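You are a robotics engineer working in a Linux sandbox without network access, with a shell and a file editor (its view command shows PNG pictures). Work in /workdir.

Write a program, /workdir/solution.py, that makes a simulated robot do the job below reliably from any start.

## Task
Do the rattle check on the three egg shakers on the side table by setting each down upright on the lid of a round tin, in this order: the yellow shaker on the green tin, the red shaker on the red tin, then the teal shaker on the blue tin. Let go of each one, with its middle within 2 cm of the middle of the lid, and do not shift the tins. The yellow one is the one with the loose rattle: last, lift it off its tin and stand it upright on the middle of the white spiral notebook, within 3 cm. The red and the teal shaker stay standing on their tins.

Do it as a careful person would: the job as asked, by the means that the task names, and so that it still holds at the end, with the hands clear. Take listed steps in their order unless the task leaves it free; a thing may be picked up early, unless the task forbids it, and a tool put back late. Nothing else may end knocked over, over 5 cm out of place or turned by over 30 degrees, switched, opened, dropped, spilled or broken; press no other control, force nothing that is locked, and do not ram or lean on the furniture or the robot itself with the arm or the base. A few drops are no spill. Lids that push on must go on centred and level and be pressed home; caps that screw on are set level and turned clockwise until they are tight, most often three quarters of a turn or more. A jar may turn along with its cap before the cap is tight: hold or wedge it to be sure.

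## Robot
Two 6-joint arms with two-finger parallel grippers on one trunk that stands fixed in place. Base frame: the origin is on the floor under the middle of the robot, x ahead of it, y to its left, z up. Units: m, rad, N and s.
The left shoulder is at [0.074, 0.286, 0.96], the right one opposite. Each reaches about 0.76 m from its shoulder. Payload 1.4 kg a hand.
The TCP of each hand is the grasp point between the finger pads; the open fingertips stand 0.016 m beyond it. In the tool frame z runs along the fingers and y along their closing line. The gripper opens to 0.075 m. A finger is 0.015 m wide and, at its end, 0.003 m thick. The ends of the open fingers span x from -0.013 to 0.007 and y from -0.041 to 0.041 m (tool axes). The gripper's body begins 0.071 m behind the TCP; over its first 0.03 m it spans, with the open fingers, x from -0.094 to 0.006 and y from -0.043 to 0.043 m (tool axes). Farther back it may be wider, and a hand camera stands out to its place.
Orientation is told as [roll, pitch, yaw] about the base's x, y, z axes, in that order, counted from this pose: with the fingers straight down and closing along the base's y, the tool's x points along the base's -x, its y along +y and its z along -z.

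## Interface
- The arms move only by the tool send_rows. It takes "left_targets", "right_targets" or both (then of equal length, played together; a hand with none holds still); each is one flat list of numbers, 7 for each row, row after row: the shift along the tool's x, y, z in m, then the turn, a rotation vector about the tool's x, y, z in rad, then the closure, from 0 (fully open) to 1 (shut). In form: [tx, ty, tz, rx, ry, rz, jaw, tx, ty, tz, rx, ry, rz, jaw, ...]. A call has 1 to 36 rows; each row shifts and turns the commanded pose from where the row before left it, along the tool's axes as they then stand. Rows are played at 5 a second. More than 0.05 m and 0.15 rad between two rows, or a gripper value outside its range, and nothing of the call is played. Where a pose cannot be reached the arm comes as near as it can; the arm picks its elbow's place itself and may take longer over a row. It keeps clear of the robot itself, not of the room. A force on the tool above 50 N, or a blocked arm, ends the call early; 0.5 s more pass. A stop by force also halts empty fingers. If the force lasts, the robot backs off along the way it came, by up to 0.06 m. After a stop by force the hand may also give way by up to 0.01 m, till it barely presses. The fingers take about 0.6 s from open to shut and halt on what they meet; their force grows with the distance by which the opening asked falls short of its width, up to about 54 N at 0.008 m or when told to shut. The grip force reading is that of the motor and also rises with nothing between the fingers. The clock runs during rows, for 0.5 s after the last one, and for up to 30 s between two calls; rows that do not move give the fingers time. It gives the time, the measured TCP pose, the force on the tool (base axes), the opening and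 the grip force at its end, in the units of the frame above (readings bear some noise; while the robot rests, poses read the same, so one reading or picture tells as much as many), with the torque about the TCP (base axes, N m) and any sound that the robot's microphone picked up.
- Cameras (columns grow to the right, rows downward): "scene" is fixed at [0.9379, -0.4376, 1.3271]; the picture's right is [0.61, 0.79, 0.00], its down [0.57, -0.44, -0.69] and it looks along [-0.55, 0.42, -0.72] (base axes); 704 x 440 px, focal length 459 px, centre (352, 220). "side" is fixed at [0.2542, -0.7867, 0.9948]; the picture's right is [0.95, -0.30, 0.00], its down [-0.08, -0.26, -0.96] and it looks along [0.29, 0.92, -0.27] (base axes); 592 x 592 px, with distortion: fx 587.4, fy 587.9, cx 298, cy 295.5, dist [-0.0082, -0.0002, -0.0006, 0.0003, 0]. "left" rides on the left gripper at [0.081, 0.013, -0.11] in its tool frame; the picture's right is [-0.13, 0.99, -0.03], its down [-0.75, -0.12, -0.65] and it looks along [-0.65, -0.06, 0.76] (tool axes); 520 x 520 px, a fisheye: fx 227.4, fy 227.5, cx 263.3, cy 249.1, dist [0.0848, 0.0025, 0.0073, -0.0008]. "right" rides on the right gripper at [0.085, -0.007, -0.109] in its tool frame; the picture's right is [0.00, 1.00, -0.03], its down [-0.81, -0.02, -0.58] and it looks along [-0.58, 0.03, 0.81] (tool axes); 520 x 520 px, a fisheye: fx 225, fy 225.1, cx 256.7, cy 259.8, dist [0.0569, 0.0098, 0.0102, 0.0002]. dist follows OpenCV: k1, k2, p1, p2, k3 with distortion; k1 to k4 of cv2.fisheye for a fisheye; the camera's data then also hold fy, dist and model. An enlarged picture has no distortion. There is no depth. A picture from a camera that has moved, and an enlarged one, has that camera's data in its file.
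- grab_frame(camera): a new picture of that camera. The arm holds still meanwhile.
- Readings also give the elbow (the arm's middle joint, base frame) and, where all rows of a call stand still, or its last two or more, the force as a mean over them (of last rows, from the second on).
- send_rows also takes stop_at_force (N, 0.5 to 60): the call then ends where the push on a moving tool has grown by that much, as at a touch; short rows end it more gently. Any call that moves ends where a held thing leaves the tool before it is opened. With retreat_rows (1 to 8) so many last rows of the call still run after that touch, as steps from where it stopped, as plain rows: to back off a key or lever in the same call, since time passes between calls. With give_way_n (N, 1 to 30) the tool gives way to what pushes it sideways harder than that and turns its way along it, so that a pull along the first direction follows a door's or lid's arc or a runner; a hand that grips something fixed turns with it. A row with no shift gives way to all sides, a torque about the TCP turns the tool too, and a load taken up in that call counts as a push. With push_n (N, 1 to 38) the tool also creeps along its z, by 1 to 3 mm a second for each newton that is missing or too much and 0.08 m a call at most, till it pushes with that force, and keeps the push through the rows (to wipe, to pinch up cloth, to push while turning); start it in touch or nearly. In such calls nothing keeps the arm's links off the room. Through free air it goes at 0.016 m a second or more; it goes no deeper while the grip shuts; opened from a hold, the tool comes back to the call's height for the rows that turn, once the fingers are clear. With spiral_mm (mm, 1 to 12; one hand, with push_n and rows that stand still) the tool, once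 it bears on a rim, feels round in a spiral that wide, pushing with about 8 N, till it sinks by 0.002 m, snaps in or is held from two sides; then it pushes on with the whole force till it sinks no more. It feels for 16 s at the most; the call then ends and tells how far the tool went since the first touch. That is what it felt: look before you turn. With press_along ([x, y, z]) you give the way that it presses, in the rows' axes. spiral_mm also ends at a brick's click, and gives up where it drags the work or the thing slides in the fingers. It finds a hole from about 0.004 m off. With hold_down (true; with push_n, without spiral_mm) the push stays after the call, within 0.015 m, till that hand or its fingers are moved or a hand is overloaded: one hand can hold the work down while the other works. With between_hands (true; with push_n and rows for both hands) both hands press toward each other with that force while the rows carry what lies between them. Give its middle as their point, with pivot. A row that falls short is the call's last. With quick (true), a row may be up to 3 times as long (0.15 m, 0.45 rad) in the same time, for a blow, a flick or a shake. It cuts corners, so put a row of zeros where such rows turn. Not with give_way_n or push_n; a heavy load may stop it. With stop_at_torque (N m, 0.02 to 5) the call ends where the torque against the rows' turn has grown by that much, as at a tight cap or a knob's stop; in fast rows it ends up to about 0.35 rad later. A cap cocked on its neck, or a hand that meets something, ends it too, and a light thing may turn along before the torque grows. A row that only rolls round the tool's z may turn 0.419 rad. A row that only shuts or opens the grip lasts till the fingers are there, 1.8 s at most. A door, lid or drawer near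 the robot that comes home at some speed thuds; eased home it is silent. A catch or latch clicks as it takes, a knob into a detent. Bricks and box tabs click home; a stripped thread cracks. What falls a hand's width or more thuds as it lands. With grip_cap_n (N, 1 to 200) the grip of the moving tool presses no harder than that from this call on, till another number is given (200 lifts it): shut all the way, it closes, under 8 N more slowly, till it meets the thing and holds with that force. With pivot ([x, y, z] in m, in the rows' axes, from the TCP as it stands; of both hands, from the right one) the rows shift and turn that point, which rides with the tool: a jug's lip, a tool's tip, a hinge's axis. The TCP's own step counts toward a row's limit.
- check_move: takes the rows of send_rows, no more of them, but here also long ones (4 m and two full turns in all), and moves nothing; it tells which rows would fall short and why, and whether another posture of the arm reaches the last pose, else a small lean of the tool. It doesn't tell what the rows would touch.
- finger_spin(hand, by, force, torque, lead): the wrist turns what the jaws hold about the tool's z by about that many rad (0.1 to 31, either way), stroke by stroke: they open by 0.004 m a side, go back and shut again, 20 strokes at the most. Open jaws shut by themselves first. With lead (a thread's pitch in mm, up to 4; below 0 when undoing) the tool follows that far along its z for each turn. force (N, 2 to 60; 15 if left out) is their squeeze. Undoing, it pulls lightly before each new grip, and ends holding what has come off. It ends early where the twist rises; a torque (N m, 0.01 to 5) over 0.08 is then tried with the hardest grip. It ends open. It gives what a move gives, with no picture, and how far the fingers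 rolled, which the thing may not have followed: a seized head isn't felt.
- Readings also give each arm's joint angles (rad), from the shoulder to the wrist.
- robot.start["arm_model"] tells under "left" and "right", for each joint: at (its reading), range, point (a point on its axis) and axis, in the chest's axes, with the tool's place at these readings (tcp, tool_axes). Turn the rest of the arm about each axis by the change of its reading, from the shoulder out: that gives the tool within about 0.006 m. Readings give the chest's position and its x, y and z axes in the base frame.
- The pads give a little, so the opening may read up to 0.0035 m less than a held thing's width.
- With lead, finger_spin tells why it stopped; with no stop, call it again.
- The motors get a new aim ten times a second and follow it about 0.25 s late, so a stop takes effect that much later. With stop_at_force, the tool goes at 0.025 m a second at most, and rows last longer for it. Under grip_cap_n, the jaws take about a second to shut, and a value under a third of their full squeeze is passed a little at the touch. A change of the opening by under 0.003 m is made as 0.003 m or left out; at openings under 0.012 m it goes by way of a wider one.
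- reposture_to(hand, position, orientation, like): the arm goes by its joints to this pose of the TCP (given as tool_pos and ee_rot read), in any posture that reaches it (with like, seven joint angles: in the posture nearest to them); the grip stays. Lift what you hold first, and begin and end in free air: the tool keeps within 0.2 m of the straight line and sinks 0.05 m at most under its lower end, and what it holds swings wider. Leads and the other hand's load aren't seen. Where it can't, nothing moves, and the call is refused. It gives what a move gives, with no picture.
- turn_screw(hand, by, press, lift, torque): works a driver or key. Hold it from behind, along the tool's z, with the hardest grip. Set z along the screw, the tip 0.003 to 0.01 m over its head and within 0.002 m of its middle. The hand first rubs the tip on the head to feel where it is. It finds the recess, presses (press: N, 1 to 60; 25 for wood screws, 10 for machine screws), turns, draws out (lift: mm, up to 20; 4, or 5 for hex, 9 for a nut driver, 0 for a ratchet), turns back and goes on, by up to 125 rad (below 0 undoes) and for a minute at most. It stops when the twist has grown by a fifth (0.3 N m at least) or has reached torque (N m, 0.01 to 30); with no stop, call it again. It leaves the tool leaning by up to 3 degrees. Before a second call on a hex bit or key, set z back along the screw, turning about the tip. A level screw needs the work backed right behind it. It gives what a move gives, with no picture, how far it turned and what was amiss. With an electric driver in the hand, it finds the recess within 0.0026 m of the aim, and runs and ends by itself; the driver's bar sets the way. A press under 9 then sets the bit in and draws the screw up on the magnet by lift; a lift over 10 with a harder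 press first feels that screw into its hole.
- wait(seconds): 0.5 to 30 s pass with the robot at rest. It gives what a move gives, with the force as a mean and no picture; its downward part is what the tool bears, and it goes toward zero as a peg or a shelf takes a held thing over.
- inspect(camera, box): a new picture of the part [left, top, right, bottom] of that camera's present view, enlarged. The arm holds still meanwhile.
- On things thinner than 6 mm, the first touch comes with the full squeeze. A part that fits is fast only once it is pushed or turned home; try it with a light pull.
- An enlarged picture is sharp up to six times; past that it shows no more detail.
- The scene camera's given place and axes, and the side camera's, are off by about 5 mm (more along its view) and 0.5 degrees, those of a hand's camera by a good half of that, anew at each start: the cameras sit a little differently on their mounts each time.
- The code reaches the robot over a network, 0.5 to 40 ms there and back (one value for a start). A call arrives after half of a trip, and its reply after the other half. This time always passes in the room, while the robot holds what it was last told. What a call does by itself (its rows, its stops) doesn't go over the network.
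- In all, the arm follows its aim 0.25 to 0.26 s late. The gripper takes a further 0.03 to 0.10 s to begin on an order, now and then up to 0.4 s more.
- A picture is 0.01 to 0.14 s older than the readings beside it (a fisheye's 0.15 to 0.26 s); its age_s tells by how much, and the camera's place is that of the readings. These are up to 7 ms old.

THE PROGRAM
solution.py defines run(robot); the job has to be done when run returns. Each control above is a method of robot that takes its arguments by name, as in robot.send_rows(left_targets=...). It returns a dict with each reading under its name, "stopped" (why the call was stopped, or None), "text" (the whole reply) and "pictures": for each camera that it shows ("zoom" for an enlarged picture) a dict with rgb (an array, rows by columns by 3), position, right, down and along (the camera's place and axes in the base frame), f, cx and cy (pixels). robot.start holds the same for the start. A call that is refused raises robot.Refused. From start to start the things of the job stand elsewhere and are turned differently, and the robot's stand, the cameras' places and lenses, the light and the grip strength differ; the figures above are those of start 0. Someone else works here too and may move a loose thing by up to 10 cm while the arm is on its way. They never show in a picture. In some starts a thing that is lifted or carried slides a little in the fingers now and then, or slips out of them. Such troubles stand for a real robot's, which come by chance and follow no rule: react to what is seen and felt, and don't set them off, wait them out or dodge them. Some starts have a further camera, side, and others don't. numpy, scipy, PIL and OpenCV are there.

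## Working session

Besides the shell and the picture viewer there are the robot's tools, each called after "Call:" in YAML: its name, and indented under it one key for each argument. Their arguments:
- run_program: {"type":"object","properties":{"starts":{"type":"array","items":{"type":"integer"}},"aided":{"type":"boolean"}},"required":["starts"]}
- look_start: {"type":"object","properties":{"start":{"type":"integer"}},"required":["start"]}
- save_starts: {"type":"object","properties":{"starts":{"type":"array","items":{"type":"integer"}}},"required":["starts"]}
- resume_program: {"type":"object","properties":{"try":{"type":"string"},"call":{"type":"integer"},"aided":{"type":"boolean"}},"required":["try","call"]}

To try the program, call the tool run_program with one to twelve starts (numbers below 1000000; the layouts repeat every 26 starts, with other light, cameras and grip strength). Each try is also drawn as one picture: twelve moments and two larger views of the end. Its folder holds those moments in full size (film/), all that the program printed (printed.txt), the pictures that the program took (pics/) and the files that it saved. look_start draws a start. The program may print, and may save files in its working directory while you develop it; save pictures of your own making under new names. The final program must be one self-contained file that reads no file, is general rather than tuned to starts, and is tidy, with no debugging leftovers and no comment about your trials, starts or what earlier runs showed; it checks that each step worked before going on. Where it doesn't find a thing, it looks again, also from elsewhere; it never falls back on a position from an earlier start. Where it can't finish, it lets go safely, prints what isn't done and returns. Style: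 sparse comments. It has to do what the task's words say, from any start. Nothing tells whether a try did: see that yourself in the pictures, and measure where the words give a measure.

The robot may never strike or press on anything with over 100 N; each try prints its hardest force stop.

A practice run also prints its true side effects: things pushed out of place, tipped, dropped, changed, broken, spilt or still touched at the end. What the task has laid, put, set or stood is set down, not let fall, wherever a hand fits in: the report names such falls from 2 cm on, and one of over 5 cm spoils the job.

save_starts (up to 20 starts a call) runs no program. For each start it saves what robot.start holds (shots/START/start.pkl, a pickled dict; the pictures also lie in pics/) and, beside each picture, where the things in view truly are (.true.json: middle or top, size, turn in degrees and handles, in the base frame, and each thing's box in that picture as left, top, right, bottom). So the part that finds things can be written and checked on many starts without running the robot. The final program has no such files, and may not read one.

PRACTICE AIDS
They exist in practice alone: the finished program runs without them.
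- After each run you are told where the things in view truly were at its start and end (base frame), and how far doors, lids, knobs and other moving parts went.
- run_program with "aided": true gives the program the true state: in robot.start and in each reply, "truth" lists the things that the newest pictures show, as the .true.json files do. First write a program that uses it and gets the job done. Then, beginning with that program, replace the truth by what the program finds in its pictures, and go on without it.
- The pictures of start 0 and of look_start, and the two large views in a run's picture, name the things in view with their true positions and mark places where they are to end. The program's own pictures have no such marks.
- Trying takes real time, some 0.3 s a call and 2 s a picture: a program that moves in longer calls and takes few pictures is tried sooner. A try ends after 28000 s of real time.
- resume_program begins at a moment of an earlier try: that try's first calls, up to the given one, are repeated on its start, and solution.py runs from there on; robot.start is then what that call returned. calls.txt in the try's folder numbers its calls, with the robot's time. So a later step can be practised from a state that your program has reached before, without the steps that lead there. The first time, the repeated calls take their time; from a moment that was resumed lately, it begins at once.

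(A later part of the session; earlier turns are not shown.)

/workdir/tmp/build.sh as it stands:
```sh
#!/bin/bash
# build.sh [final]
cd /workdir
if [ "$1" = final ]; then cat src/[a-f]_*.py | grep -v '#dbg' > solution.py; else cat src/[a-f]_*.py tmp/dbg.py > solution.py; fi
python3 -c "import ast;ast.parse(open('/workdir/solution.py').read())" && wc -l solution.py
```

```bash
cd /workdir && cat src/c_world.py src/d_hand.py
```

```text
def directions(tilts, headings):
    tilt, heading = np.radians(np.meshgrid(tilts, headings)).reshape(2, -1)
    return np.c_[np.sin(tilt) * np.cos(heading), np.sin(tilt) * np.sin(heading), np.cos(tilt)]


def egg_rise(axis):
    return egg_extent(-axis[2])


# A shaker rests on its foot or on one of the two widest bands of its side, unless it leans on something.
LYING = 99
RESTING_AXES = np.r_[[UP], directions([78, LYING], range(0, 360, 6))]
AXES = np.r_[RESTING_AXES, directions([42, 60, 118], range(0, 360, 12))]
AXIS_FAVOUR = 0.05 * (np.arange(len(AXES)) < len(RESTING_AXES)) + 0.03 * (AXES[:, 2] == 1)


class World:
    """Kalman filter over the table's height, the things' sizes and places, and each camera's and arm's error."""

    GATE = 30.0
    ARM_DOUBT = np.array([0.002] * 3 + [0.015, 0.02, 0.025, 0.025, 0.025, 0.025])
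    ARM_PLAY = np.array([0.0005] * 3 + [0.0015, 0.0015, 0.0015, 0.002, 0.002, 0.002])
    ARM_DRIFT = np.array([0.004] * 3 + [0.007, 0.006, 0.008, 0.012, 0.012, 0.012])

    def __init__(self):
        doubts = {TABLE: [0.15], "scale": [0.015, 0.015]}
        doubts.update({name: [0.2, 0.2, 0] for name in EGGS + TINS})
        doubts.update({name: [0.004, 0.004, 0.007, 0.006, 0.006, 0.006] for name in FIXED_CAMERAS})
        doubts.update({name: self.ARM_DOUBT for name in SIDES})
        ends = np.cumsum([len(doubt) for doubt in doubts.values()])
        self.part = {name: slice(end - len(doubts[name]), end) for name, end in zip(doubts, ends)}
        self.cov = np.diag(np.concatenate(list(doubts.values())) ** 2)
        self.cov[self.part["scale"], self.part["scale"]] += 0.07**2
        self.state = np.zeros(len(self.cov))
        self.state[:3] = 0.6, 0.99, 1
        self.rests_on = {name: TABLE for name in EGGS}
        self.axis = {name: UP for name in EGGS + TINS}
        self.axis_fits = {name: [] for name in EGGS}
        self.known, self.seen, self.lost, self.held = set(), {}, set(), None
        self.book_sightings, self.book_xy, self.book_turn = [], None, None
        self.wood = np.zeros((0, 2))
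        self.last_tool = {}

    table = property(lambda self: self.state[0])
    egg_scale = property(lambda self: self.state[1])
    tin_scale = property(lambda self: self.state[2])
    book_size = property(lambda self: BOOK_SIZE * self.state[2])

    def scale(self, name, state=None):
        return (self.state if state is None else state)[1 if name in EGGS else 2]

    def level(self, support, state=None):
        state = self.state if state is None else state
        return state[0] + state[2] * {TABLE: 0, BOOK: BOOK_SIZE[2]}.get(support, TIN_HEIGHT)

    def upright(self, name):
        return self.axis[name][2] > 0.99

    def place(self, name, state=None):
        """A shaker's middle, or the middle of a lid's or the notebook's top."""
        state = self.state if state is None else state
        if name == BOOK:
            return np.append(self.book_xy, self.level(BOOK, state))
        if name in TINS:
            return state[self.part[name]] + UP * self.level(name, state)
        height = self.level(self.rests_on[name], state) + state[1] * egg_rise(self.axis[name])
        return state[self.part[name]] + UP * height

    def correct(self, side, pose, jacobian, state):
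        """Moves tool poses by an arm's error: a shift, and a turn of each joint."""
        error = state[self.part[side]]
        twist = error[3:] @ jacobian
        return pose[0] + error[:3] + twist[..., :3], turn(twist[..., 3:]) @ pose[1]

    def camera(self, view, state=None):
        state = self.state if state is None else state
        if view.tool is None:
            error = state[self.part[view.source]]
            return view.position + view.axes @ error[:3], view.axes @ turn(error[3:])
        tcp, axes = self.correct(view.source, view.tool, view.jacobian, state)
        return tcp + axes @ view.mount[0], axes @ view.mount[1]

    def located(self, outline):
        eye, axes = self.camera(outline.view)
        return eye + axes @ outline.place * self.scale(outline.name)

    def book_gap(self, xy):
        local = (xy[..., :2] - self.book_xy) @ turn([0, 0, self.book_turn])[:2, :2]
        over = np.abs(local) - self.book_size[:2] / 2
        return np.linalg.norm(np.maximum(over, 0), axis=-1) + np.minimum(over.max(-1), 0)

    def support_at(self, xy):
        for tin in self.known & set(TINS):
            if distance(xy, self.place(tin)) < (TIN_RADIUS + 0.004) * self.tin_scale:
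                return tin
        return BOOK if BOOK in self.known and self.book_gap(xy) < 0 else TABLE

    def support_for(self, outline):
        """What a shaker seen so rests on: the surface that agrees best with its apparent size."""
        eye, spot = self.camera(outline.view)[0], self.located(outline)
        stretches = np.linspace(0.92, 1.08, 33)
        spots = eye + np.outer(stretches, spot - eye)
        supports = [self.support_at(s) for s in spots]
        off = spots[:, 2] - self.egg_scale * egg_rise(self.axis[outline.name]) - [self.level(s) for s in supports]
        return supports[np.argmin((off / 0.004) ** 2 + ((stretches - 1) / 0.025) ** 2)]

    def misfit(self, outlines, state):
        cameras = {view: self.camera(view, state) for view in {o.view for o in outlines}}
        errors = []
        for o in outlines:
            eye, axes = cameras[o.view]
            u, v, depth = o.frame @ ((self.place(o.name, state) - eye) @ axes) / self.scale(o.name, state)
            zoom = o.far / max(depth, 0.02)
            errors += [u * zoom, v * zoom, (zoom - 1) * o.radius]
        return np.array(errors)

    def weigh(self, outlines, freed):
        """The filter's update with the freed things' places forgotten, and how badly each outline fits the rest."""
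        prior, cov = self.state.copy(), self.cov.copy()
        for name in freed:
            part = self.part[name]
            nearest = min((o for o in outlines if o.name == name), key=lambda o: o.far)
            prior[part] = self.located(nearest) * [1, 1, 0]
            cov[part] = cov[:, part] = 0
            cov[part, part] = np.diag([0.2, 0.2, 0 if self.upright(name) else 0.01]) ** 2
        noise = block_diag(*[o.spread * (1 if o.clear or o.close_up else 4) for o in outlines])
        used = {TABLE, "scale"} | {o.name for o in outlines} | {o.view.source for o in outlines}
        state, steps = prior, 1e-6 * np.eye(len(prior))
        for _ in range(8):
            error = self.misfit(outlines, state)
            slope = np.zeros((len(error), len(state)))
            for i in np.r_[tuple(self.part[name] for name in used)]:
                slope[:, i] = (self.misfit(outlines, state + steps[i]) - error) / 1e-6
            weight = np.linalg.inv(slope @ cov @ slope.T + noise)
            pull = weight @ (error + slope @ (prior - state))
            state, before = prior - cov @ slope.T @ pull, state
            if np.abs(state - before).max() < 0.001:
                break
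        blocks = [slice(i, i + 3) for i in range(0, len(error), 3)]
        badness = [pull[b] @ np.linalg.solve(weight[b, b], pull[b]) for b in blocks]
        cov = cov - cov @ slope.T @ weight @ slope @ cov
        return state, (cov + cov.T) / 2, badness

    def absorb(self, outlines):
        """Takes in the outlines that agree. A clear one that disagrees means that its thing has been moved."""
        outlines, freed, rested = list(outlines), set(), dict(self.rests_on)

        def free(outline):
            freed.add(outline.name)
            if outline.name in EGGS:
                self.rests_on[outline.name] = self.support_for(outline)

        for outline in sorted(outlines, key=lambda o: -o.far):
            if outline.name not in self.known:
                free(outline)
        while outlines:
            state, cov, badness = self.weigh(outlines, freed & {o.name for o in outlines})
            worst = outlines[int(np.argmax(badness))]
            if max(badness) < self.GATE:
                self.state, self.cov = state, cov
                break
            note("   misfit", worst.view.source, worst.name, round(max(badness)), worst.clear, worst.name in freed)  #dbg
            if self.believes(worst) and worst.name not in freed:
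                free(worst)
            else:
                outlines.remove(worst)
        names = {o.name for o in outlines}
        self.rests_on.update({name: rested[name] for name in EGGS if name not in names})
        self.known, self.lost = self.known | names, self.lost - names
        self.seen.update({o.name: o for o in sorted(outlines, key=lambda o: o.merit)})

    def believes(self, outline):
        return outline.clear or (outline.name in self.lost and outline.likely and outline.purity > 0.85)

    def on_table(self, outline):
        spot, eye = self.located(outline), self.camera(outline.view)[0]
        slack = 0.03 + 0.1 * np.linalg.norm(spot - eye) + 2 * np.sqrt(self.cov[0, 0])
        near = not self.known or min(distance(spot, self.place(name)) for name in self.known) < 0.5
        return near and abs(spot[2] - self.table - 0.03) < slack

    def sight(self, view, name, axis):
        """The thing's outline: where it is expected, or else wherever a clear one shows."""
        eye, axes = self.camera(view)
        up, axis = UP @ axes, axis @ axes
        expected = None
        if name in self.known:
            seed = (self.place(name) - eye) @ axes / self.scale(name)
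            if view.shows(seed) and np.linalg.norm(seed) > NEAREST:
                expected = Outline(view, name, seed, up, axis)
                if expected.clear or (expected.close_up and expected.likely):
                    return expected
        found = [Outline(view, name, seed, up, axis) for seed in blob_seeds(view, name)]
        found = [o for o in found if self.believes(o) and self.on_table(o)]
        if found:
            return max(found, key=lambda o: o.merit)
        return expected if expected and expected.likely else None

    def drift(self, view):
        tcp, axes = self.last_tool.get(view.source, view.tool)
        way = np.linalg.norm(view.tool[0] - tcp) + 0.2 * np.linalg.norm(rotvec(axes.T @ view.tool[1]))
        part = self.part[view.source]
        self.cov[part, part] += np.diag(self.ARM_PLAY**2 + way * self.ARM_DRIFT**2)
        self.last_tool[view.source] = view.tool

    def loosen(self, name, doubt):
        part = self.part[name]
        self.cov[part, part] += doubt**2 * np.eye(3)
        if self.upright(name):
            height = part.stop - 1
            self.state[height] = self.cov[height] = self.cov[:, height] = 0

    def observe(self, views, doubted=()):
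        """Takes in new views. The axis is found anew for the shakers that are doubted or do not stand."""
        for view in views:
            if view.tool is not None:
                self.drift(view)
        names = [name for name in TINS + EGGS if name != self.held]
        before = {egg: (self.place(egg), len(self.axis_fits[egg])) for egg in EGGS}
        for name in names:
            if name in EGGS and (name in doubted or not self.upright(name)):
                self.find_axis(views, name)
            self.loosen(name, 0.0004)
        self.seen = {}
        self.absorb(filter(None, (self.sight(view, name, self.axis[name]) for view in views for name in names)))
        for egg, (place, count) in before.items():
            if distance(place, self.place(egg)) > 0.01:
                del self.axis_fits[egg][:count]
        self.place_book()

    def find_axis(self, views, egg):
        fits, rough = self.axis_fits[egg], [self.axis[egg], *directions([90], range(0, 180, 45)), UP]
        for view in views:
            outlines = list(filter(None, (self.sight(view, egg, axis) for axis in rough)))
            if outlines:
                fits.append(max(outlines, key=lambda o: o.merit).axis_fits(AXES @ self.camera(view)[1]))
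        if fits:
            best = np.argmax(np.mean(fits, 0) + AXIS_FAVOUR)
            self.axis[egg], change = AXES[best], np.linalg.norm(AXES[best] - self.axis[egg])
            self.loosen(egg, 0.005 * change)
            note("   axis", egg, len(fits), "tilt", round(np.degrees(np.arccos(AXES[best, 2]))), "heading", round(np.degrees(np.arctan2(AXES[best, 1], AXES[best, 0]))), "fit %.2f flipped %.2f upright %.2f" % (np.mean(fits, 0)[best], np.mean(fits, 0)[AXES @ AXES[best] < -0.8].max(initial=0), np.mean(fits, 0)[0]))  #dbg

    def put(self, egg, middle, axis, support):
        """Notes where a shaker was let go."""
        part = self.part[egg]
        self.held, self.rests_on[egg], self.axis[egg] = None, support, UP if axis[2] > 0.9 else axis
        self.state[part], self.axis_fits[egg] = middle * [1, 1, 0], []
        self.cov[part] = self.cov[:, part] = 0
        self.loosen(egg, 0.008)

    def observe_book(self, view):
        eye, axes = self.camera(view)
        others = self.known - {BOOK}
        if not others or eye[2] < self.table + 0.09:
            return
        if BOOK in self.known:
            middle, reach = self.place(BOOK), 0.15
        else:
            middle, reach = np.append(np.mean([self.place(n)[:2] for n in others], 0), self.level(BOOK)), 0.4
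        score, xy, angle = fit_book(TopView(view, (eye, axes), middle, reach + 0.19, 0.002), self.book_size, reach)
        note("   book", view.source, round(score, 2), xy)  #dbg
        if score < 0.55:
            return
        ray = unit(np.append(xy, middle[2]) - eye)
        sighting = Sighting(((score - 0.5) * ray[2]) ** 2, view, ray @ axes, angle)
        if BOOK in self.known and distance(xy, self.book_xy) > 0.02:
            if score < 0.7 and sighting.trust < max(s.trust for s in self.book_sightings):
                return
            self.book_sightings = []
        self.book_sightings.append(sighting)
        self.known.add(BOOK)
        self.seen[BOOK] = sighting
        self.place_book()

    def place_book(self):
        """Places the notebook by its sightings, with what is now known of the cameras and the table."""
        if self.book_sightings:
            rays = [(eye, axes @ s.ray) for s in self.book_sightings for eye, axes in [self.camera(s.view)]]
            spots = [eye + ray * (self.level(BOOK) - eye[2]) / ray[2] for eye, ray in rays]
            self.book_xy = np.average(spots, 0, [s.trust for s in self.book_sightings])[:2]
            self.book_turn = max(self.book_sightings, key=lambda s: s.trust).angle

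    def observe_wood(self, view):
        """Adds the bare wood round the things to the map of the table's top."""
        places = np.array([self.place(name) for name in self.known - {BOOK}])
        top = TopView(view, self.camera(view), np.append(places.mean(0)[:2], self.table), 0.4, 0.005)
        near = distance(top.xy[:, :, None], places).min(2)
        wood = cv2.morphologyEx((top.wood() & (near < 0.16)).astype(np.uint8), cv2.MORPH_OPEN, np.ones((3, 3)))
        labels = cv2.connectedComponents(wood, connectivity=4)[1]
        sizes = np.bincount(labels[near < 0.07], minlength=2)
        cells = top.xy[labels == 1 + np.argmax(sizes[1:])]
        self.wood = np.unique(np.rint(np.r_[self.wood, cells] * 200), axis=0) / 200


OPENING = 0.075
GRIP_FORCE = 18
SOFTNESS = np.array([1, 1, 1, 2, 2, 2])
FINGER_BALLS = np.array([[0.003, 0.038, 0.012, 0.004], [-0.009, 0.038, 0.012, 0.004], [0.002, 0.041, -0.008, 0.005],
                         [-0.02, 0.041, -0.008, 0.005], [-0.002, 0.048, -0.035, 0.008], [-0.035, 0.046, -0.035, 0.008],
                         [-0.004, 0.058, -0.062, 0.01], [-0.05, 0.052, -0.058, 0.012]])
BODY_BALLS = np.array([[-0.008, y, -0.082, 0.015] for y in (-0.03, 0, 0.03)]
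                      + [[-0.091, y, -0.056, 0.005] for y in (-0.042, 0.042)]
                      + [[-0.078, y, -0.087, 0.018] for y in (-0.028, 0.028)] + [[-0.044, 0, -0.12, 0.032]])


def between(start, goal, shares):
    shares = np.asarray(shares)[:, None]
    return start[0] + shares * (goal[0] - start[0]), start[1] @ turn(shares * rotvec(start[1].T @ goal[1]))


class Hand:
    """One arm: its motion, its camera and its shape."""

    def __init__(self, robot, world, side):
        self.robot, self.world, self.side = robot, world, side
        self.kinematics = Kinematics(robot.start, side)
        self.read = self.aim = tool_pose(robot.start, side)
        self.width, self.closure = robot.start[side + "_gripper_width"], 0.0
        picture = robot.start["pictures"].get(side) or self.picture()
        view, (tcp, axes) = View(picture), self.read
        self.given = axes.T @ (view.position - tcp), axes.T @ view.axes
        if self.width < OPENING - 0.002:
            self.grip(0.0)
            picture = self.picture()
        self.mount = seat_camera(View(picture), *self.given), self.given[1]
        self.first_view = self.view(picture)
        cube = self.given[0] - 0.014 * self.given[1][:, 2]
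        corners = cube + 0.011 * (2 * np.mgrid[:2, :2, :2].reshape(3, -1).T - 1) @ self.given[1].T
        stick = np.linspace(cube, BODY_BALLS[-1, :3], 6)[1:4]
        self.shape = np.r_[FINGER_BALLS, FINGER_BALLS * [1, -1, 1, 1], BODY_BALLS, [np.append(cube, 0.013)],
                           np.c_[corners, [0.002] * 8], np.c_[stick, [0.008] * 3]]
        self.radii = np.r_[self.shape[:, 3], 0.035, 0.038, 0.045, 0.04, 0.04, 0.055, 0.045]

    def jacobian(self, tcp, axes):
        return self.kinematics.solve(tcp.reshape(-1, 3), axes.reshape(-1, 3, 3))["jacobian"].reshape(*tcp.shape[:-1], 6, 6)

    @property
    def pose(self):
        return self.world.correct(self.side, self.read, self.jacobian(*self.read), self.world.state)

    def reading(self, pose):
        """What the arm reads when the tool truly is at pose."""
        return self.world.correct(self.side, pose, self.jacobian(*pose), -self.world.state)

    def picture(self):
        return self.robot.grab_frame(camera=self.side)["pictures"][self.side]

    def view(self, picture=None):
        view = View(picture or self.picture(), self.side)
        axes = view.axes @ self.given[1].T
        view.tool, view.mount = (view.position - axes @ self.given[0], axes), self.mount
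        self.read, view.jacobian = view.tool, self.jacobian(*view.tool)
        return view

    def posture(self, tcp, axes):
        return self.kinematics.solve(*self.reading((tcp, axes)))

    def balls(self, tcp, axes):
        """Middles of the balls that cover the hand and the arm, for each pose."""
        arm = self.posture(tcp, axes)
        knuckle, elbow = arm["knuckle"], arm["elbow"]
        wrist = tcp + axes @ self.kinematics.wrist
        links = [wrist, wrist + 0.068 * arm["outward"], knuckle, (2 * knuckle + elbow) / 3, (knuckle + 2 * elbow) / 3,
                 elbow, (elbow + self.kinematics.base) / 2]
        return np.concatenate([tcp[:, None] + self.shape[:, :3] @ axes.transpose(0, 2, 1), np.stack(links, 1)], 1)

    def balls_now(self):
        return self.balls(self.pose[0][None], self.pose[1][None])[0]

    def send(self, rows, **options):
        """Plays the rows; tells whether the arm came through."""
        for first in range(0, len(rows), 36):
            flat = [float(value) for row in rows[first:first + 36] for value in row]
            reply = self.robot.send_rows(**{self.side + "_targets": flat}, **options)
            self.read, self.width = tool_pose(reply, self.side), reply[self.side + "_gripper_width"]
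            if reply["stopped"] or "as far as" in reply["text"]: note("   !! cut short", reply["stopped"], [l[-90:] for l in reply["text"].split("\n") if "row" in l], self.read[0] - self.aim[0])  #dbg
            if reply["stopped"]:
                self.aim = self.read
                return False
        return True

    def still(self, count):
        return [[0] * 6 + [self.closure]] * count

    def follow(self, aims, speed):
        """Moves through poses that are given as the arm reads them, easing into and out of each leg."""
        rows = []
        for aim in aims:
            way, angle = np.linalg.norm(aim[0] - self.aim[0]), np.linalg.norm(rotvec(self.aim[1].T @ aim[1]))
            count = max(int(np.ceil(5 * max(way / speed, angle / 0.45))), 1)
            for tcp, axes in zip(*between(self.aim, aim, (1 - np.cos(np.linspace(0, np.pi, count + 1)[1:])) / 2)):
                rows.append([*(tcp - self.aim[0]) @ self.aim[1], *rotvec(self.aim[1].T @ axes), self.closure])
                self.aim = tcp, axes
        if self.send(rows + self.still(1)) and np.linalg.norm(self.read[0] - self.aim[0]) < 0.03:
            return True
        self.aim = self.read
        return False

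    def travel(self, poses, speed):
        return self.follow([self.reading(pose) for pose in poses], speed)

    def nudge(self, shift, axes=None, speed=0.04):
        """Shifts the aim, and turns it by what the tool lacks of axes. This works off the joints' slack."""
        lack = np.zeros(3) if axes is None else 0.7 * rotvec(axes @ self.pose[1].T)
        tcp, axes = self.aim[0] + shift, turn(lack) @ self.aim[1]
        arm = self.kinematics.solve(tcp[None], axes[None])
        out = unit((arm["knuckle"][0] - self.kinematics.base) * [1, 1, 0])
        return self.follow([(tcp + 1.2 * min(arm["spare_reach"][0] - 0.0005, 0) * out, axes)], speed)

    def sink(self, depth):
        """Lowers the aim the way the soft joints yield to a push from below, so that a touch drags nothing."""
        top, jacobian = self.read[0][2], self.jacobian(*self.read)
        twist = (SOFTNESS * jacobian[:, 2]) @ jacobian
        twist *= -depth / twist[2]
        self.follow([(self.aim[0] + twist[:3], turn(twist[3:]) @ self.aim[1])], 0.04)
        return top - self.read[0][2]

    def touch_down(self, gap):
        """Sinks by about gap, till what is held bears on something, and eases off. Tells whether it bears."""
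        idle = 0
        while gap > -0.012 and idle < (2 if gap < 0.003 else 6):
            sunk = self.sink(0.005)
            note("   sink gap %.1f sunk %.1f" % (gap * 1000, sunk * 1000), self.read[0], ((self.read[0] - self.aim[0]) * 1000).round(1))  #dbg
            gap, idle = gap - sunk, idle + 1 if sunk < 0.001 else 0
        self.sink(-0.005 * idle)
        return idle > 0

    def grip(self, closure):
        self.closure = closure
        self.send(self.still(4), grip_cap_n=GRIP_FORCE)
```

```bash
cd /workdir && cat src/e_plan.py
```

```text
Grip = namedtuple("Grip", "middle axis")
Goal = namedtuple("Goal", "support spot axis")
Stand = namedtuple("Stand", "cost index pose offset")
Move = namedtuple("Move", "hand grip pick place goal")
Stage = namedtuple("Stage", "cost first middle axis")
HOPELESS, DETOUR = 30.0, 8.0
APPROACH = 0.09
# Where on the pads a shaker's widest ring may sit, and at what cost: the fingertips give more reach and room.
PAD_SPOTS = np.array([[-0.002, 0, 0.004, 0], [0.0025, 0, 0.0095, 1.3]])
# Where room or reach is short, a shaker may be set on the rim of its foot, and a little before its spot.
LEEWAY = sorted(((lean / 4.6) ** 2 + (short / 0.008) ** 2, np.radians(lean), short)
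                for lean in range(-12, 13, 3) for short in (0, 0.004, 0.008, 0.011, 0.014))


def shortfall(value, wanted):
    return np.maximum(1 - value / wanted, 0)


class Planner:
    """Chooses the arm, the grip, the poses and the ways, clear of the things, the wall and the robot."""

    def __init__(self, world, hands):
        self.world, self.hands = world, hands
        self.visited = np.concatenate([np.c_[hand.balls_now()[:, :2], hand.radii] for hand in hands])
        self.bounds = self.wall = None
        self.ground, self.failed_picks, self.bumps = [], [], 0

    def bound_room(self):
        """There is room inside the hull of the table's top, the things and the robot as it started.

        Its side that runs along the table's edge is taken for the wall.
        """
        world = self.world
        things = [np.append(world.place(name)[:2], 0.01 if name in EGGS else 0.04) for name in world.known]
        self.ground += [thing[:2] for thing in things]
        chest = [[x, y, 0.02] for x in (-0.04, 0.16) for y in (-0.43, 0.43)]
        discs = np.array([*self.visited, *things, *chest])
        rims = discs[:, None, :2] + discs[:, None, 2:] * ring_points([(1, 0)], UP, 12)[:, :2]
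        self.bounds = ConvexHull(np.r_[rims.reshape(-1, 2), world.wood]).equations
        along = np.sum(world.wood @ self.bounds[:, :2].T + self.bounds[:, 2] > -0.02, 0)
        self.wall = along >= max(along.max(), 180)

    def gaps(self, balls, skip=()):
        """How far each point is from the table, the things on it and the robot's chest."""
        world, height = self.world, balls[..., 2]
        chest = np.abs(balls - [0.06, 0, 0]) - [0.11, 0.44, 0.865]
        gap = np.minimum(height - world.table, np.linalg.norm(np.maximum(chest, 0), axis=-1) - 0.01)
        for name in world.known - set(skip):
            place = world.place(name)
            aside, above, rounding = distance(balls, place), height - place[2], 0
            if name == BOOK:
                aside, above = world.book_gap(balls) - 0.005, above - 0.003
            elif name in TINS:
                aside = aside - TIN_RADIUS * world.tin_scale
            elif world.upright(name):
                above, rounding = above - 0.007, EGG_RADIUS * world.egg_scale
            else:
                rounding = EGG_HEIGHT / 2 * world.egg_scale
            outside = np.hypot(np.maximum(aside, 0), np.maximum(above, 0))
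            gap = np.minimum(gap, outside + np.minimum(np.maximum(aside, above), 0) - rounding)
        return gap

    def costs(self, hand, tcp, axes, skip=()):
        arm = hand.posture(tcp, axes)
        cost = np.full(len(tcp), np.inf)
        able = (arm["spare_reach"] > 0.0015) & (arm["spare_angle"] > 0.04)
        if able.any():
            balls = hand.balls(tcp[able], axes[able])
            gap = self.gaps(balls, skip) - hand.radii
            fingers, rest = gap[:, :2 * len(FINGER_BALLS)].min(1), gap[:, 2 * len(FINGER_BALLS):].min(1)
            beyond = (balls[..., :2] @ self.bounds[:, :2].T + hand.radii[:, None]).max(1) + self.bounds[:, 2]
            in_wall = beyond[:, self.wall].max(1, initial=-1) + 0.005 * min(self.bumps, 3)
            sight = tcp[able, None] + np.outer(np.linspace(0.3, 0.8, 4), hand.mount[0]) @ axes[able].transpose(0, 2, 1)
            cost[able] = (3 * np.minimum(shortfall(self.gaps(sight, skip).min(1), 0.015), 1) ** 2
                          + 8 * shortfall(rest, 0.035) ** 3 + 80 * shortfall(rest, 0.008) ** 2
                          + 3 * shortfall(fingers, 0.01) ** 2 + 30 * shortfall(fingers, 0.003) ** 2
                          + (np.maximum(beyond.max(1) + 0.015, 0) / 0.016) ** 3 + 22 * np.clip(in_wall / 0.008, 0, 1) ** 2
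                          + 2 * shortfall(arm["spare_reach"][able], 0.016) ** 2
                          + 2 * shortfall(arm["spare_angle"][able], 0.25) ** 2
                          + 0.25 * arm["joints"][able, 5] ** 2 + 0.8 * (arm["joints"][able, 4] - np.pi / 2) ** 2)
        return cost

    def grips(self):
        """All the ways to hold a shaker, and what each costs."""
        ways = [(tilt, 0) for tilt in (*range(-48, 62, 2), *range(72, 310, 12))]
        ways += [(tilt, slant) for tilt in range(0, 360, 30) for slant in (-80, -55, -30, 30, 55, 80)]
        tilt, slant = np.radians(ways * len(PAD_SPOTS)).T
        axis = np.c_[-np.sin(tilt) * np.cos(slant), np.sin(slant), -np.cos(tilt) * np.cos(slant)]
        ring = np.repeat(PAD_SPOTS, len(ways), 0)
        middle = ring[:, :3] - max(EGG_RINGS)[1] * self.world.egg_scale * axis * [1, 0, 1]
        return Grip(middle, axis), ring[:, 3] + np.minimum(2 * (tilt - 0.55) ** 2, 1) + 3 * (slant != 0)

    @staticmethod
    def turns_about(grips, axis):
        """The tool's attitudes, fingers down and about level, with a held shaker along axis; and each one's grip."""
        spins = turn(np.outer(np.radians(np.arange(0, 360, 5)), axis)) @ frame_about(axis, UP).T
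        axes = spins @ frame_about(grips.axis, [0, 1, 0])[:, None]
        fit = (axes[..., 2, 2] < -0.4) & (np.abs(axes[..., 2, 1]) < 0.35)
        return axes[fit], np.nonzero(fit)[0]

    def picks(self, hand, grips, egg, stages):
        """For each grip: the least cost of holding the shaker so, the stage to take it from, and the pose."""
        least, picks = np.full(len(grips.axis), np.inf), {}
        for stage in stages:
            axes, index = self.turns_about(grips, stage.axis)
            tcp = stage.middle - turned(axes, grips.middle[index])
            cost = self.costs(hand, tcp, axes, [egg]) + 8 * axes[:, 2, 1] ** 2
            for failed in self.failed_picks:
                cost += 7 * ((distance(tcp, failed[0]) < 0.015) & (np.sum(axes * failed[1], (1, 2)) > 2.85))
            above = hand.posture(tcp + APPROACH * UP, axes)
            for i in np.flatnonzero((cost < HOPELESS) & (above["spare_reach"] > 0) & (above["spare_angle"] > 0.02)):
                if stage.cost + cost[i] < least[index[i]]:
                    least[index[i]], picks[index[i]] = stage.cost + cost[i], (stage, (tcp[i], axes[i]))
        return least, picks

    def spot(self, goal):
        if goal.spot is None:
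            return self.world.place(goal.support)
        return np.append(goal.spot, self.world.level(goal.support))

    def middle(self, goal):
        return self.spot(goal) + UP * self.world.egg_scale * egg_rise(goal.axis)

    def place(self, hand, grips, egg, goal, before):
        """The best grip and pose for leaving the shaker at goal, given each grip's cost so far; or None."""
        middle = self.middle(goal)
        out = unit((middle - hand.kinematics.base) * [1, 1, 0])
        level, index = self.turns_about(grips, goal.axis)
        best = Stand(before.min() + HOPELESS, None, None, None)
        for extra, lean, short in LEEWAY if goal.axis[2] > 0.9 else LEEWAY[:1]:
            worth = before[index] + extra < best.cost
            level, index = level[worth], index[worth]
            if not worth.any():
                break
            axes = level @ turn([0, lean, 0])
            swing = (turned(axes, grips.axis[index]) - goal.axis) * EGG_HEIGHT / 2
            tcp = middle + swing - short * out - turned(axes, grips.middle[index])
            cost = before[index] + extra + self.costs(hand, tcp, axes, [egg]) + 8 * axes[:, 2, 1] ** 2
            i = np.argmin(cost)
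            if cost[i] < best.cost:
                best = Stand(cost[i], index[i], (tcp[i], axes[i]), -short * out)
            if not extra:
                arm = hand.posture(tcp, axes)
                hopeful = (arm["spare_reach"] > -0.04) & (arm["spare_angle"] > -0.2)
                level, index = level[hopeful], index[hopeful]
        return best if best.pose else None

    def advance(self, egg, stages, goals):
        """The cheapest way to each goal that one more move from one of the stages can reach."""
        grips, grip_costs = self.grips()
        reached = {}
        for hand in self.hands:
            before, picks = self.picks(hand, grips, egg, stages)
            for number, goal in enumerate(goals):
                stand = self.place(hand, grips, egg, goal, before + grip_costs + DETOUR)
                if stand and (number not in reached or stand.cost < reached[number].cost):
                    stage, pick = picks[stand.index]
                    move = Move(hand, Grip(*(part[stand.index] for part in grips)), pick, stand.pose, goal)
                    reached[number] = Stage(stand.cost, stage.first or move, self.middle(goal), goal.axis)
        return list(reached.values())

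    def free_spots(self, egg):
        """Roomy places on the bare table among the things, the nearer ones first."""
        world, hull = self.world, ConvexHull(self.ground)
        low, high = hull.min_bound - 0.01, hull.max_bound
        spots = np.mgrid[low[0]:high[0]:0.01, low[1]:high[1]:0.01].reshape(2, -1).T
        spots = spots[(spots @ hull.equations[:, :2].T + hull.equations[:, 2]).max(1) < 0.01]
        room = np.min([world.book_gap(spots) + 0.01 if name == BOOK else distance(spots, world.place(name)) - 0.03
                       for name in world.known - {egg}], 0)
        far = np.min([distance(spots, hand.kinematics.base) for hand in self.hands], 0)
        chosen = []
        for i in np.argsort(far - 4 * np.minimum(room, 0.07)):
            if room[i] > 0.04 and all(distance(spots[i], spot) > 0.07 for spot in chosen):
                chosen.append(spots[i])
        return chosen[:3]

    def plan(self, egg, goal):
        """The next move toward goal, or None. It may end on a free spot, to turn, stand up or regrip the shaker."""
        self.bound_room()
        spots, upright = self.free_spots(egg), self.world.upright(egg)
        standing = [Goal(TABLE, spot, UP) for spot in spots]
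        lying = [Goal(TABLE, spot, axis) for spot in spots for axis in directions([LYING], range(0, 360, 30))]
        stages = [Stage(0.0, None, self.world.place(egg), self.world.axis[egg])]
        ends = self.advance(egg, stages, [goal]) if upright else []
        for turns in range(1 if upright else 3):
            if any(end.cost < DETOUR * (2 if upright else 3 + turns) for end in ends):
                break
            stages = self.advance(egg, stages, lying) if turns else stages
            ends += self.advance(egg, self.advance(egg, stages, standing), [goal])
        note("   plans", [round(end.cost - DETOUR, 1) for end in ends])  #dbg
        return min(ends, key=lambda end: end.cost).first if ends else None

    def hover(self, hand, pose, egg):
        """The least height over pose at which the hand has room to err and its camera looks down on the spot."""
        heights = np.array([0.018, 0.03, 0.045, 0.06, 0.075])
        tcp, axes = pose[0] + np.outer(heights, UP), np.tile(pose[1], (len(heights), 1, 1))
        gap = (self.gaps(hand.balls(tcp, axes), [egg]) - hand.radii).min(1)
        good = (gap > 0.018) & (heights + (pose[1] @ hand.mount[0])[2] > 0.022)
        return heights[np.argmax(good)] if good.any() else heights[-1]

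    def route(self, hand, goal, skip=(), grip=None):
        """Poses that lead up, across and down to goal. A held shaker is kept as low as is safe."""
        start = hand.pose
        aside = frame_about(UP, goal[0] - start[0])[0]
        (halfway,), (half_turned,) = between(start, goal, [0.5])
        out = halfway - hand.kinematics.base
        attitudes = [(0, half_turned), (1, attitude(np.arctan2(out[1], out[0]), 0.5))]
        best = np.inf, None
        for height in self.world.table + np.array([0.05, 0.062, 0.075, 0.09, 0.11, 0.135, 0.16, 0.2, 0.26, 0.32, 0.38]):
            for (cost, via), bow in product(attitudes, (0, 0.03, -0.03, 0.06, -0.06, 0.1, -0.1)):
                straight = not cost and not bow
                way = [(np.append(tcp[:2], max(tcp[2], height)), axes)
                       for tcp, axes in (start, (halfway + bow * aside, via), goal)] + [goal]
                cost += 8 * abs(bow) + (25 if grip else 3) * (height - self.world.table)
                if cost >= best[0]:
                    continue
                legs = [between(a, b, np.linspace(0, 1, 10)) for a, b in zip(way, way[1:3])]
                tcp, axes = map(np.concatenate, zip(*legs))
                gap = (self.gaps(hand.balls(tcp, axes), skip) - hand.radii).min()
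                if grip:
                    lower_half = tcp + axes @ grip.middle - 0.007 * UP
                    gap = min(gap, self.gaps(lower_half, skip).min() - EGG_RADIUS * self.world.egg_scale + 0.008)
                costs = np.minimum(self.costs(hand, tcp, axes, skip), 80)
                cost += costs.mean() + 0.3 * (costs.max() - costs[0]) + 25 * shortfall(gap, 0.026) ** 2
                if cost < best[0]:
                    best = cost, [way[0], way[2], goal] if straight else way
        note("   route", round(best[0], 1), best[1] and [(w[0] - [0, 0, self.world.table]).round(3) for w in best[1]])  #dbg
        return best[1] if best[0] < HOPELESS else None

    def parking(self, idle, worker, poses):
        """A pose in which the idle arm leaves room for the worker's poses, or None if it is best where it is."""
        legs = [between(a, b, np.linspace(0, 1, 4)) for a, b in zip([worker.pose] + poses, poses)]
        tcp, axes = map(np.concatenate, zip(*legs))
        swept = np.r_[worker.balls(tcp, axes), worker.balls(tcp[3:] + 0.12 * UP, axes[3:])]
        tree = cKDTree(swept.reshape(-1, 3))

        def room(balls):
            return (tree.query(balls)[0] - idle.radii).min(-1) - 0.045

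        if room(idle.balls_now()) > 0.05:
            return None
        heading, out, height = np.mgrid[-1.6:1.6:0.1, 0.24:0.37:0.04, 0:0.09:0.04].reshape(3, -1)
        tcp = idle.kinematics.base + np.c_[out * np.cos(heading), out * np.sin(heading), height - 0.04]
        axes = attitude(heading, 0.15)
        balls = idle.balls(tcp, axes)
        cost = self.costs(idle, tcp, axes) + 30 * shortfall(room(balls), 0.1) ** 2
        cost += 10 * shortfall((self.gaps(balls) - idle.radii).min(1), 0.06) ** 2
        best = np.argmin(cost + 4 * np.linalg.norm(tcp - idle.pose[0], axis=1))
        return tcp[best], axes[best]
```

```bash
cd /workdir && cat src/f_job.py
```

```text
STEPS = [("yellow shaker", "green tin"), ("red shaker", "red tin"), ("teal shaker", "blue tin"), ("yellow shaker", BOOK)]


class Setback(Exception):
    """A step went otherwise than planned."""


class Job:
    def __init__(self, robot):
        self.robot, self.world = robot, World()
        self.hands = [Hand(robot, self.world, side) for side in SIDES]
        pictures = robot.start["pictures"]
        self.fixed = [View(pictures[name], name) for name in FIXED_CAMERAS if name in pictures]
        self.planner = Planner(self.world, self.hands)
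        self.hand = self.grip = None
        self.open_steps = list(STEPS)

    def fixed_view(self, whole, names):
        """A new picture from a fixed camera, enlarged round the named things if there are any."""
        if names:
            eye, axes = self.world.camera(whole)
            around = np.concatenate([self.world.place(name) + ring_points([(0.12, 0)], UP, 8) for name in names])
            pixels = np.clip(whole.pixels((around - eye) @ axes), 0, whole.size)
            if np.ptp(pixels, axis=0).min() > 30:
                box = [int(value) for value in (*pixels.min(0), *pixels.max(0))]
                return View(self.robot.inspect(camera=whole.source, box=box)["pictures"]["zoom"], whole.source)
        return View(self.robot.grab_frame(camera=whole.source)["pictures"][whole.source], whole.source)

    def take_in(self, views, doubted=()):
        self.world.observe(views, doubted)
        for view in views:
            self.world.observe_book(view)
        report(self, "all")  #dbg

    def look_round(self, names, doubted=()):
        views = [self.fixed_view(whole, names) for whole in self.fixed]
        views += [hand.view() for hand in self.hands if self.hand in (hand, None)]
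        self.take_in(views, doubted)
        return views

    def look(self):
        view = self.hand.view()
        self.world.observe([view])
        if self.world.held:
            self.check_grip(view)
        report(self, "look")  #dbg

    def map_table(self, views):
        for view in views:
            if any(sight.view is view for sight in self.world.seen.values()) or (view is views[0] and self.world.seen):
                self.world.observe_wood(view)
        self.planner.bound_room()

    def survey(self):
        world, views = self.world, self.fixed + [hand.first_view for hand in self.hands]
        self.take_in(views)
        for attempt in range(8):
            self.map_table(views)
            missing = set(EGGS + TINS + [BOOK]) - world.known
            if not missing:
                return
            places = [world.place(name) for name in sorted(world.known)]
            if places:
                middle = np.mean(places, 0)
                self.peer_at(middle if attempt < 2 else (middle + 2 * places[attempt % len(places)]) / 3, attempt, 0.2)
            else:
                eye, axes = world.camera(self.fixed[0])
                self.peer_at(eye + axes[:, 2] * (world.table - eye[2]) / axes[2, 2], attempt, 0.3)
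            views = self.look_round([], missing if attempt else ())
        raise Setback("not found: " + ", ".join(sorted(missing)))

    def peer_at(self, spot, attempt, height):
        """Brings a hand's camera over spot, from another side at each attempt."""
        options = []
        for hand in self.hands:
            out = unit((spot - hand.kinematics.base) * [1, 1, 0])
            shift = (0, 0.08, -0.08)[attempt % 3] * np.cross(UP, out)
            back, tilt = np.mgrid[0:0.25:0.04, 0.1:0.8:0.15].reshape(2, -1)
            tcp = np.append(spot[:2], self.world.table + height) + shift - np.outer(back, out)
            axes = attitude(np.arctan2(out[1], out[0]), tilt)
            cost = self.planner.costs(hand, tcp, axes) + 10 * np.abs(back - 0.04) + (tilt - 0.4) ** 2
            cost += (hand is self.hand) * (2 if attempt % 3 == 2 else -1)
            best = np.argmin(cost)
            options.append((cost[best], hand, (tcp[best], axes[best])))
        cost, hand, pose = min(options, key=lambda option: option[0])
        if cost < HOPELESS:
            with suppress(Setback):
                self.use(hand, [pose])
                self.go(pose)

    def use(self, hand, poses):
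        idle = self.hands[1 - self.hands.index(hand)]
        parking = self.planner.parking(idle, hand, poses)
        if parking is not None:
            note("  park", idle.side, parking[0])  #dbg
            self.hand = idle
            self.go(parking)
        self.hand = hand

    def go(self, pose, speed=0.14):
        way = self.planner.route(self.hand, pose, [self.world.held], self.grip)
        if way is None:
            raise Setback("there is no free way for the arm")
        self.check_move(self.hand.travel(way, speed))

    def nudge(self, shift, axes=None):
        self.check_move(self.hand.nudge(shift, axes))

    def check_move(self, came_through):
        if self.world.held and not self.holds():
            raise Setback(f"the {self.world.held} has left the fingers")
        if not came_through:
            self.planner.bumps += 1
            raise Setback("the arm was stopped")

    def find(self, egg):
        """Looks for a shaker till it is seen, and finds whether it stands or how it lies."""
        world = self.world
        for attempt in range(7):
            views = self.look_round(world.known if attempt % 2 == 0 else [], [egg])
            report(self, "found", egg)  #dbg
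            if egg in world.seen:
                self.map_table(views[:1])
                return
            if attempt:
                world.lost.add(egg)
            self.peer_at(world.place(egg), attempt, 0.16)
        raise Setback(f"the {egg} is not to be seen")

    def take(self, egg, move):
        """Comes down over the shaker by sight, in short steps, and grips it."""
        world, hand, axes = self.world, self.hand, move.pick[1]
        planned, bearable = world.place(egg), self.planner.costs(hand, move.pick[0][None], axes[None], [egg])[0] + 12
        self.go((move.pick[0] + APPROACH * UP, axes))
        fine_steps = 0
        for _ in range(24):
            self.look()
            axis = move.pick[1] @ move.grip.axis
            if egg not in world.seen or distance(world.place(egg), planned) > 0.02 or axis @ world.axis[egg] < 0.98:
                raise Setback(f"the {egg} is no longer as it was")
            axes = turn(np.cross(axis, world.axis[egg])) @ move.pick[1]
            goal = world.place(egg) - axes @ move.grip.middle
            if np.inf > self.planner.costs(hand, goal[None], axes[None], [egg])[0] > bearable:
                raise Setback(f"there is no room to take the {egg} so")
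            lack = goal - hand.pose[0]
            height, aside = -lack[2], np.linalg.norm(lack[:2])
            note("   take lack", (lack @ axes * 1000).round(1), "deg", np.degrees(rotvec(axes @ hand.pose[1].T)).round(1))  #dbg
            if np.all(np.abs(lack @ axes) < np.array([0.003, 0.002, 0.0035]) * (1 + 0.1 * min(fine_steps, 6))):
                break
            fine_steps += height < 0.005
            if aside > 0.009 and height > 0.005:
                lack[2] = min(0, 0.06 - height)
            elif height > 0.014:
                lack[2] = -min(0.03, height - 0.009)
            self.nudge(lack * (1 if height > 0.005 else 0.7), axes if height > 0.014 else None)
        else:
            raise Setback(f"the hand does not settle on the {egg}")
        tcp, axes = hand.pose
        self.grip = Grip((world.place(egg) - tcp) @ axes * [1, 0, 1], world.axis[egg] @ axes)
        world.held = egg
        hand.grip(1.0)
        self.look()

    def holds(self):
        return self.world.held and self.hand.width > 1.4 * EGG_RADIUS * self.world.egg_scale

    def check_grip(self, view):
        """Measures how the held shaker sits in the fingers."""
        egg, scale, (eye, axes) = self.world.held, self.world.egg_scale, self.hand.mount
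        if not self.holds():
            raise Setback(f"the {egg} is not in the hand")
        across = unit(np.cross(self.grip.middle - eye, [0, 1, 0]))
        for slide in (0, 0.012, -0.012, 0.024, -0.024):
            outline = Outline(view, egg, (self.grip.middle + slide * across - eye) @ axes / scale, self.grip.axis @ axes)
            middle = eye + axes @ outline.place * scale
            note("   held", round(outline.support, 2), round(outline.match, 2), (middle * 1000).round(1), self.hand.width)  #dbg
            if outline.likely and abs(middle[1]) < 0.008:
                swivels = turn(np.outer(np.radians([0, *range(-45, 46, 5)]), [0, 1, 0])) @ self.grip.axis
                fits = outline.axis_fits(swivels[:None if outline.support < 0.65 else 1] @ axes)
                self.grip = Grip(middle, swivels[np.argmax(fits) if max(fits) > fits[0] + 0.15 else 0])
                return

    def underside(self, goal):
        """The held shaker's lowest level, under the point over which its middle will come to rest."""
        tcp, axes = self.hand.pose
        middle, axis, scale = tcp + axes @ self.grip.middle, axes @ self.grip.axis, self.world.egg_scale
        foot = middle - axis * scale * EGG_HEIGHT / 2 * (goal.axis[2] > 0.9)
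        return np.append(foot[:2], middle[2] - scale * egg_rise(axis))

    def carry(self, egg, goal):
        """Brings the held shaker over its place, following the place if that is moved."""
        for _ in range(5):
            spot, grips = self.planner.spot(goal), Grip(self.grip.middle[None], self.grip.axis[None])
            stand = self.planner.place(self.hand, grips, egg, goal, np.zeros(1))
            if stand is None:
                raise Setback(f"the {goal.support} is out of reach with this grip")
            self.go((stand.pose[0] + UP * self.planner.hover(self.hand, stand.pose, egg), stand.pose[1]), 0.09)
            self.look()
            if goal.spot is None and goal.support not in self.world.seen:
                self.look_round([goal.support, *TINS])
            if distance(self.planner.spot(goal), spot) < 0.012:
                return stand
        raise Setback(f"the {goal.support} keeps moving")

    def lower(self, goal, stand):
        """Lowers the shaker by sight, then by feel. Tells whether it bears on the surface where it should."""
        hand, planned = self.hand, self.planner.spot(goal)
        for step in range(12):
            if distance(self.planner.spot(goal), planned) > 0.012:
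                return False
            lack = self.planner.spot(goal) + stand.offset - self.underside(goal)
            gap, aside = -lack[2], np.linalg.norm(lack[:2])
            note("   lower lack", (lack * 1000).round(1), "deg", np.degrees(rotvec(stand.pose[1] @ hand.pose[1].T)).round(1))  #dbg
            if gap < 0.018 and aside < 0.004 + 0.0007 * step:
                break
            self.nudge(np.append(0.7 * lack[:2], max(0.012 - gap, -0.03)), stand.pose[1] if gap > 0.018 else None)
            self.look()
        else:
            raise Setback(f"the hand does not settle over the {goal.support}")
        self.nudge(np.append(0.7 * lack[:2], min(0.002 - gap, 0)))
        bears = hand.touch_down(self.underside(goal)[2] - self.planner.spot(goal)[2])
        self.look()
        lack = self.planner.spot(goal) - self.underside(goal)
        note("   down", (lack * 1000).round(1), "offset", (stand.offset * 1000).round(1))  #dbg
        return bears and abs(lack[2]) < 0.006 and np.linalg.norm(lack[:2]) < 0.017

    def let_go(self, support):
        tcp, axes = self.hand.pose
        self.world.put(self.world.held, tcp + axes @ self.grip.middle, axes @ self.grip.axis, support)
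        self.grip = None
        self.hand.grip(0.0)

    def withdraw(self, height=0.15):
        rise = self.world.table + height - self.hand.pose[0][2]
        if rise > 0.02:
            self.hand.follow([(self.hand.aim[0] + rise * UP, self.hand.aim[1])], 0.06)

    def set_down(self, egg, goal):
        if not any(self.lower(goal, self.carry(egg, goal)) for _ in range(3)):
            raise Setback(f"the {egg} does not come to rest on the {goal.support}")
        self.let_go(goal.support)
        self.look()
        self.withdraw()

    def transfer(self, egg, move):
        """Makes one move. Tells whether the shaker is surely upright where it was let go."""
        stood = self.world.upright(egg)
        self.use(move.hand, [move.pick, move.place])
        try:
            self.take(egg, move)
        except Setback:
            self.planner.failed_picks.append(move.pick)
            raise
        self.set_down(egg, move.goal)
        self.look()
        return stood and egg in self.world.seen and distance(self.world.place(egg), self.planner.spot(move.goal)) < 0.017

    def recover(self):
        """Leaves the hand empty, open and above the things."""
        egg = self.world.held
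        if self.holds():
            axis = self.hand.pose[1] @ self.grip.axis
            axis = UP if axis[2] > 0.7 else directions(LYING, np.degrees(np.arctan2(axis[1], axis[0])))[0]
            origin = Goal(self.world.rests_on[egg], self.world.place(egg)[:2], self.world.axis[egg])
            for goal in [origin] + [Goal(TABLE, spot, axis) for spot in self.planner.free_spots(egg)]:
                with suppress(Setback):
                    if self.holds():
                        self.set_down(egg, goal)
        if self.holds():
            self.hand.touch_down(self.hand.pose[0][2] - self.world.table - EGG_RADIUS)
        if self.world.held:
            self.let_go(TABLE)
        if self.hand:
            self.withdraw()

    def stands(self, egg, support):
        world = self.world
        off = distance(world.place(egg), world.place(support))
        return world.upright(egg) and world.rests_on[egg] == support and off < (0.022 if support == BOOK else 0.017)

    def accomplish(self, egg, support):
        self.planner.bumps = 0
        trouble = f"the {egg} does not stay on the {support}"
        sure = self.world.upright(egg) and not self.stands(egg, support)
        for _ in range(14):
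            if not sure:
                self.find(egg)
            if self.stands(egg, support):
                return
            move = self.planner.plan(egg, Goal(support, None, UP))
            if move is None:
                raise Setback(f"there is no safe way to bring the {egg} to the {support}")
            note("PLAN", egg, move.goal.support, move.goal.spot, move.goal.axis.round(1), move.hand.side, "tilt %.0f" % (np.degrees(np.arccos(-move.pick[1][2, 2]))), "place tilt %.0f" % np.degrees(np.arccos(-move.place[1][2, 2])), (move.grip.middle * 1000).round(1))  #dbg
            try:
                sure = self.transfer(egg, move)
            except Setback as setback:
                sure, trouble = False, str(setback)
                note("SETBACK", setback)  #dbg
                self.recover()
        raise Setback(trouble)

    def work(self):
        self.survey()
        for _ in range(3):
            while self.open_steps:
                self.accomplish(*self.open_steps[0])
                note("DONE", self.open_steps[0])  #dbg
                del self.open_steps[0]
            self.withdraw(0.22)
            self.look_round(self.world.known)
            doubtful = [step for step in STEPS[1:] if step[0] not in self.world.seen or not self.stands(*step)]
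            for egg, _ in doubtful:
                self.find(egg)
            self.open_steps = [step for step in doubtful if not self.stands(*step)]
            if not self.open_steps:
                return
        raise Setback("the shakers do not stay in their places")


def run(robot):
    robot = Recorder(robot)  #dbg
    job = Job(robot)
    try:
        job.work()
    except (Setback, robot.Refused) as trouble:
        with suppress(robot.Refused):
            job.recover()
        print("Stopped:", trouble)
        for egg, support in job.open_steps:
            print(f"Not done: the {egg} on the {support}")
    finally:  #dbg
        robot.close()  #dbg
```

```bash
cd /workdir && cp -r src tmp/src_v5 && tmp/build.sh
```

```text
1621 solution.py
```

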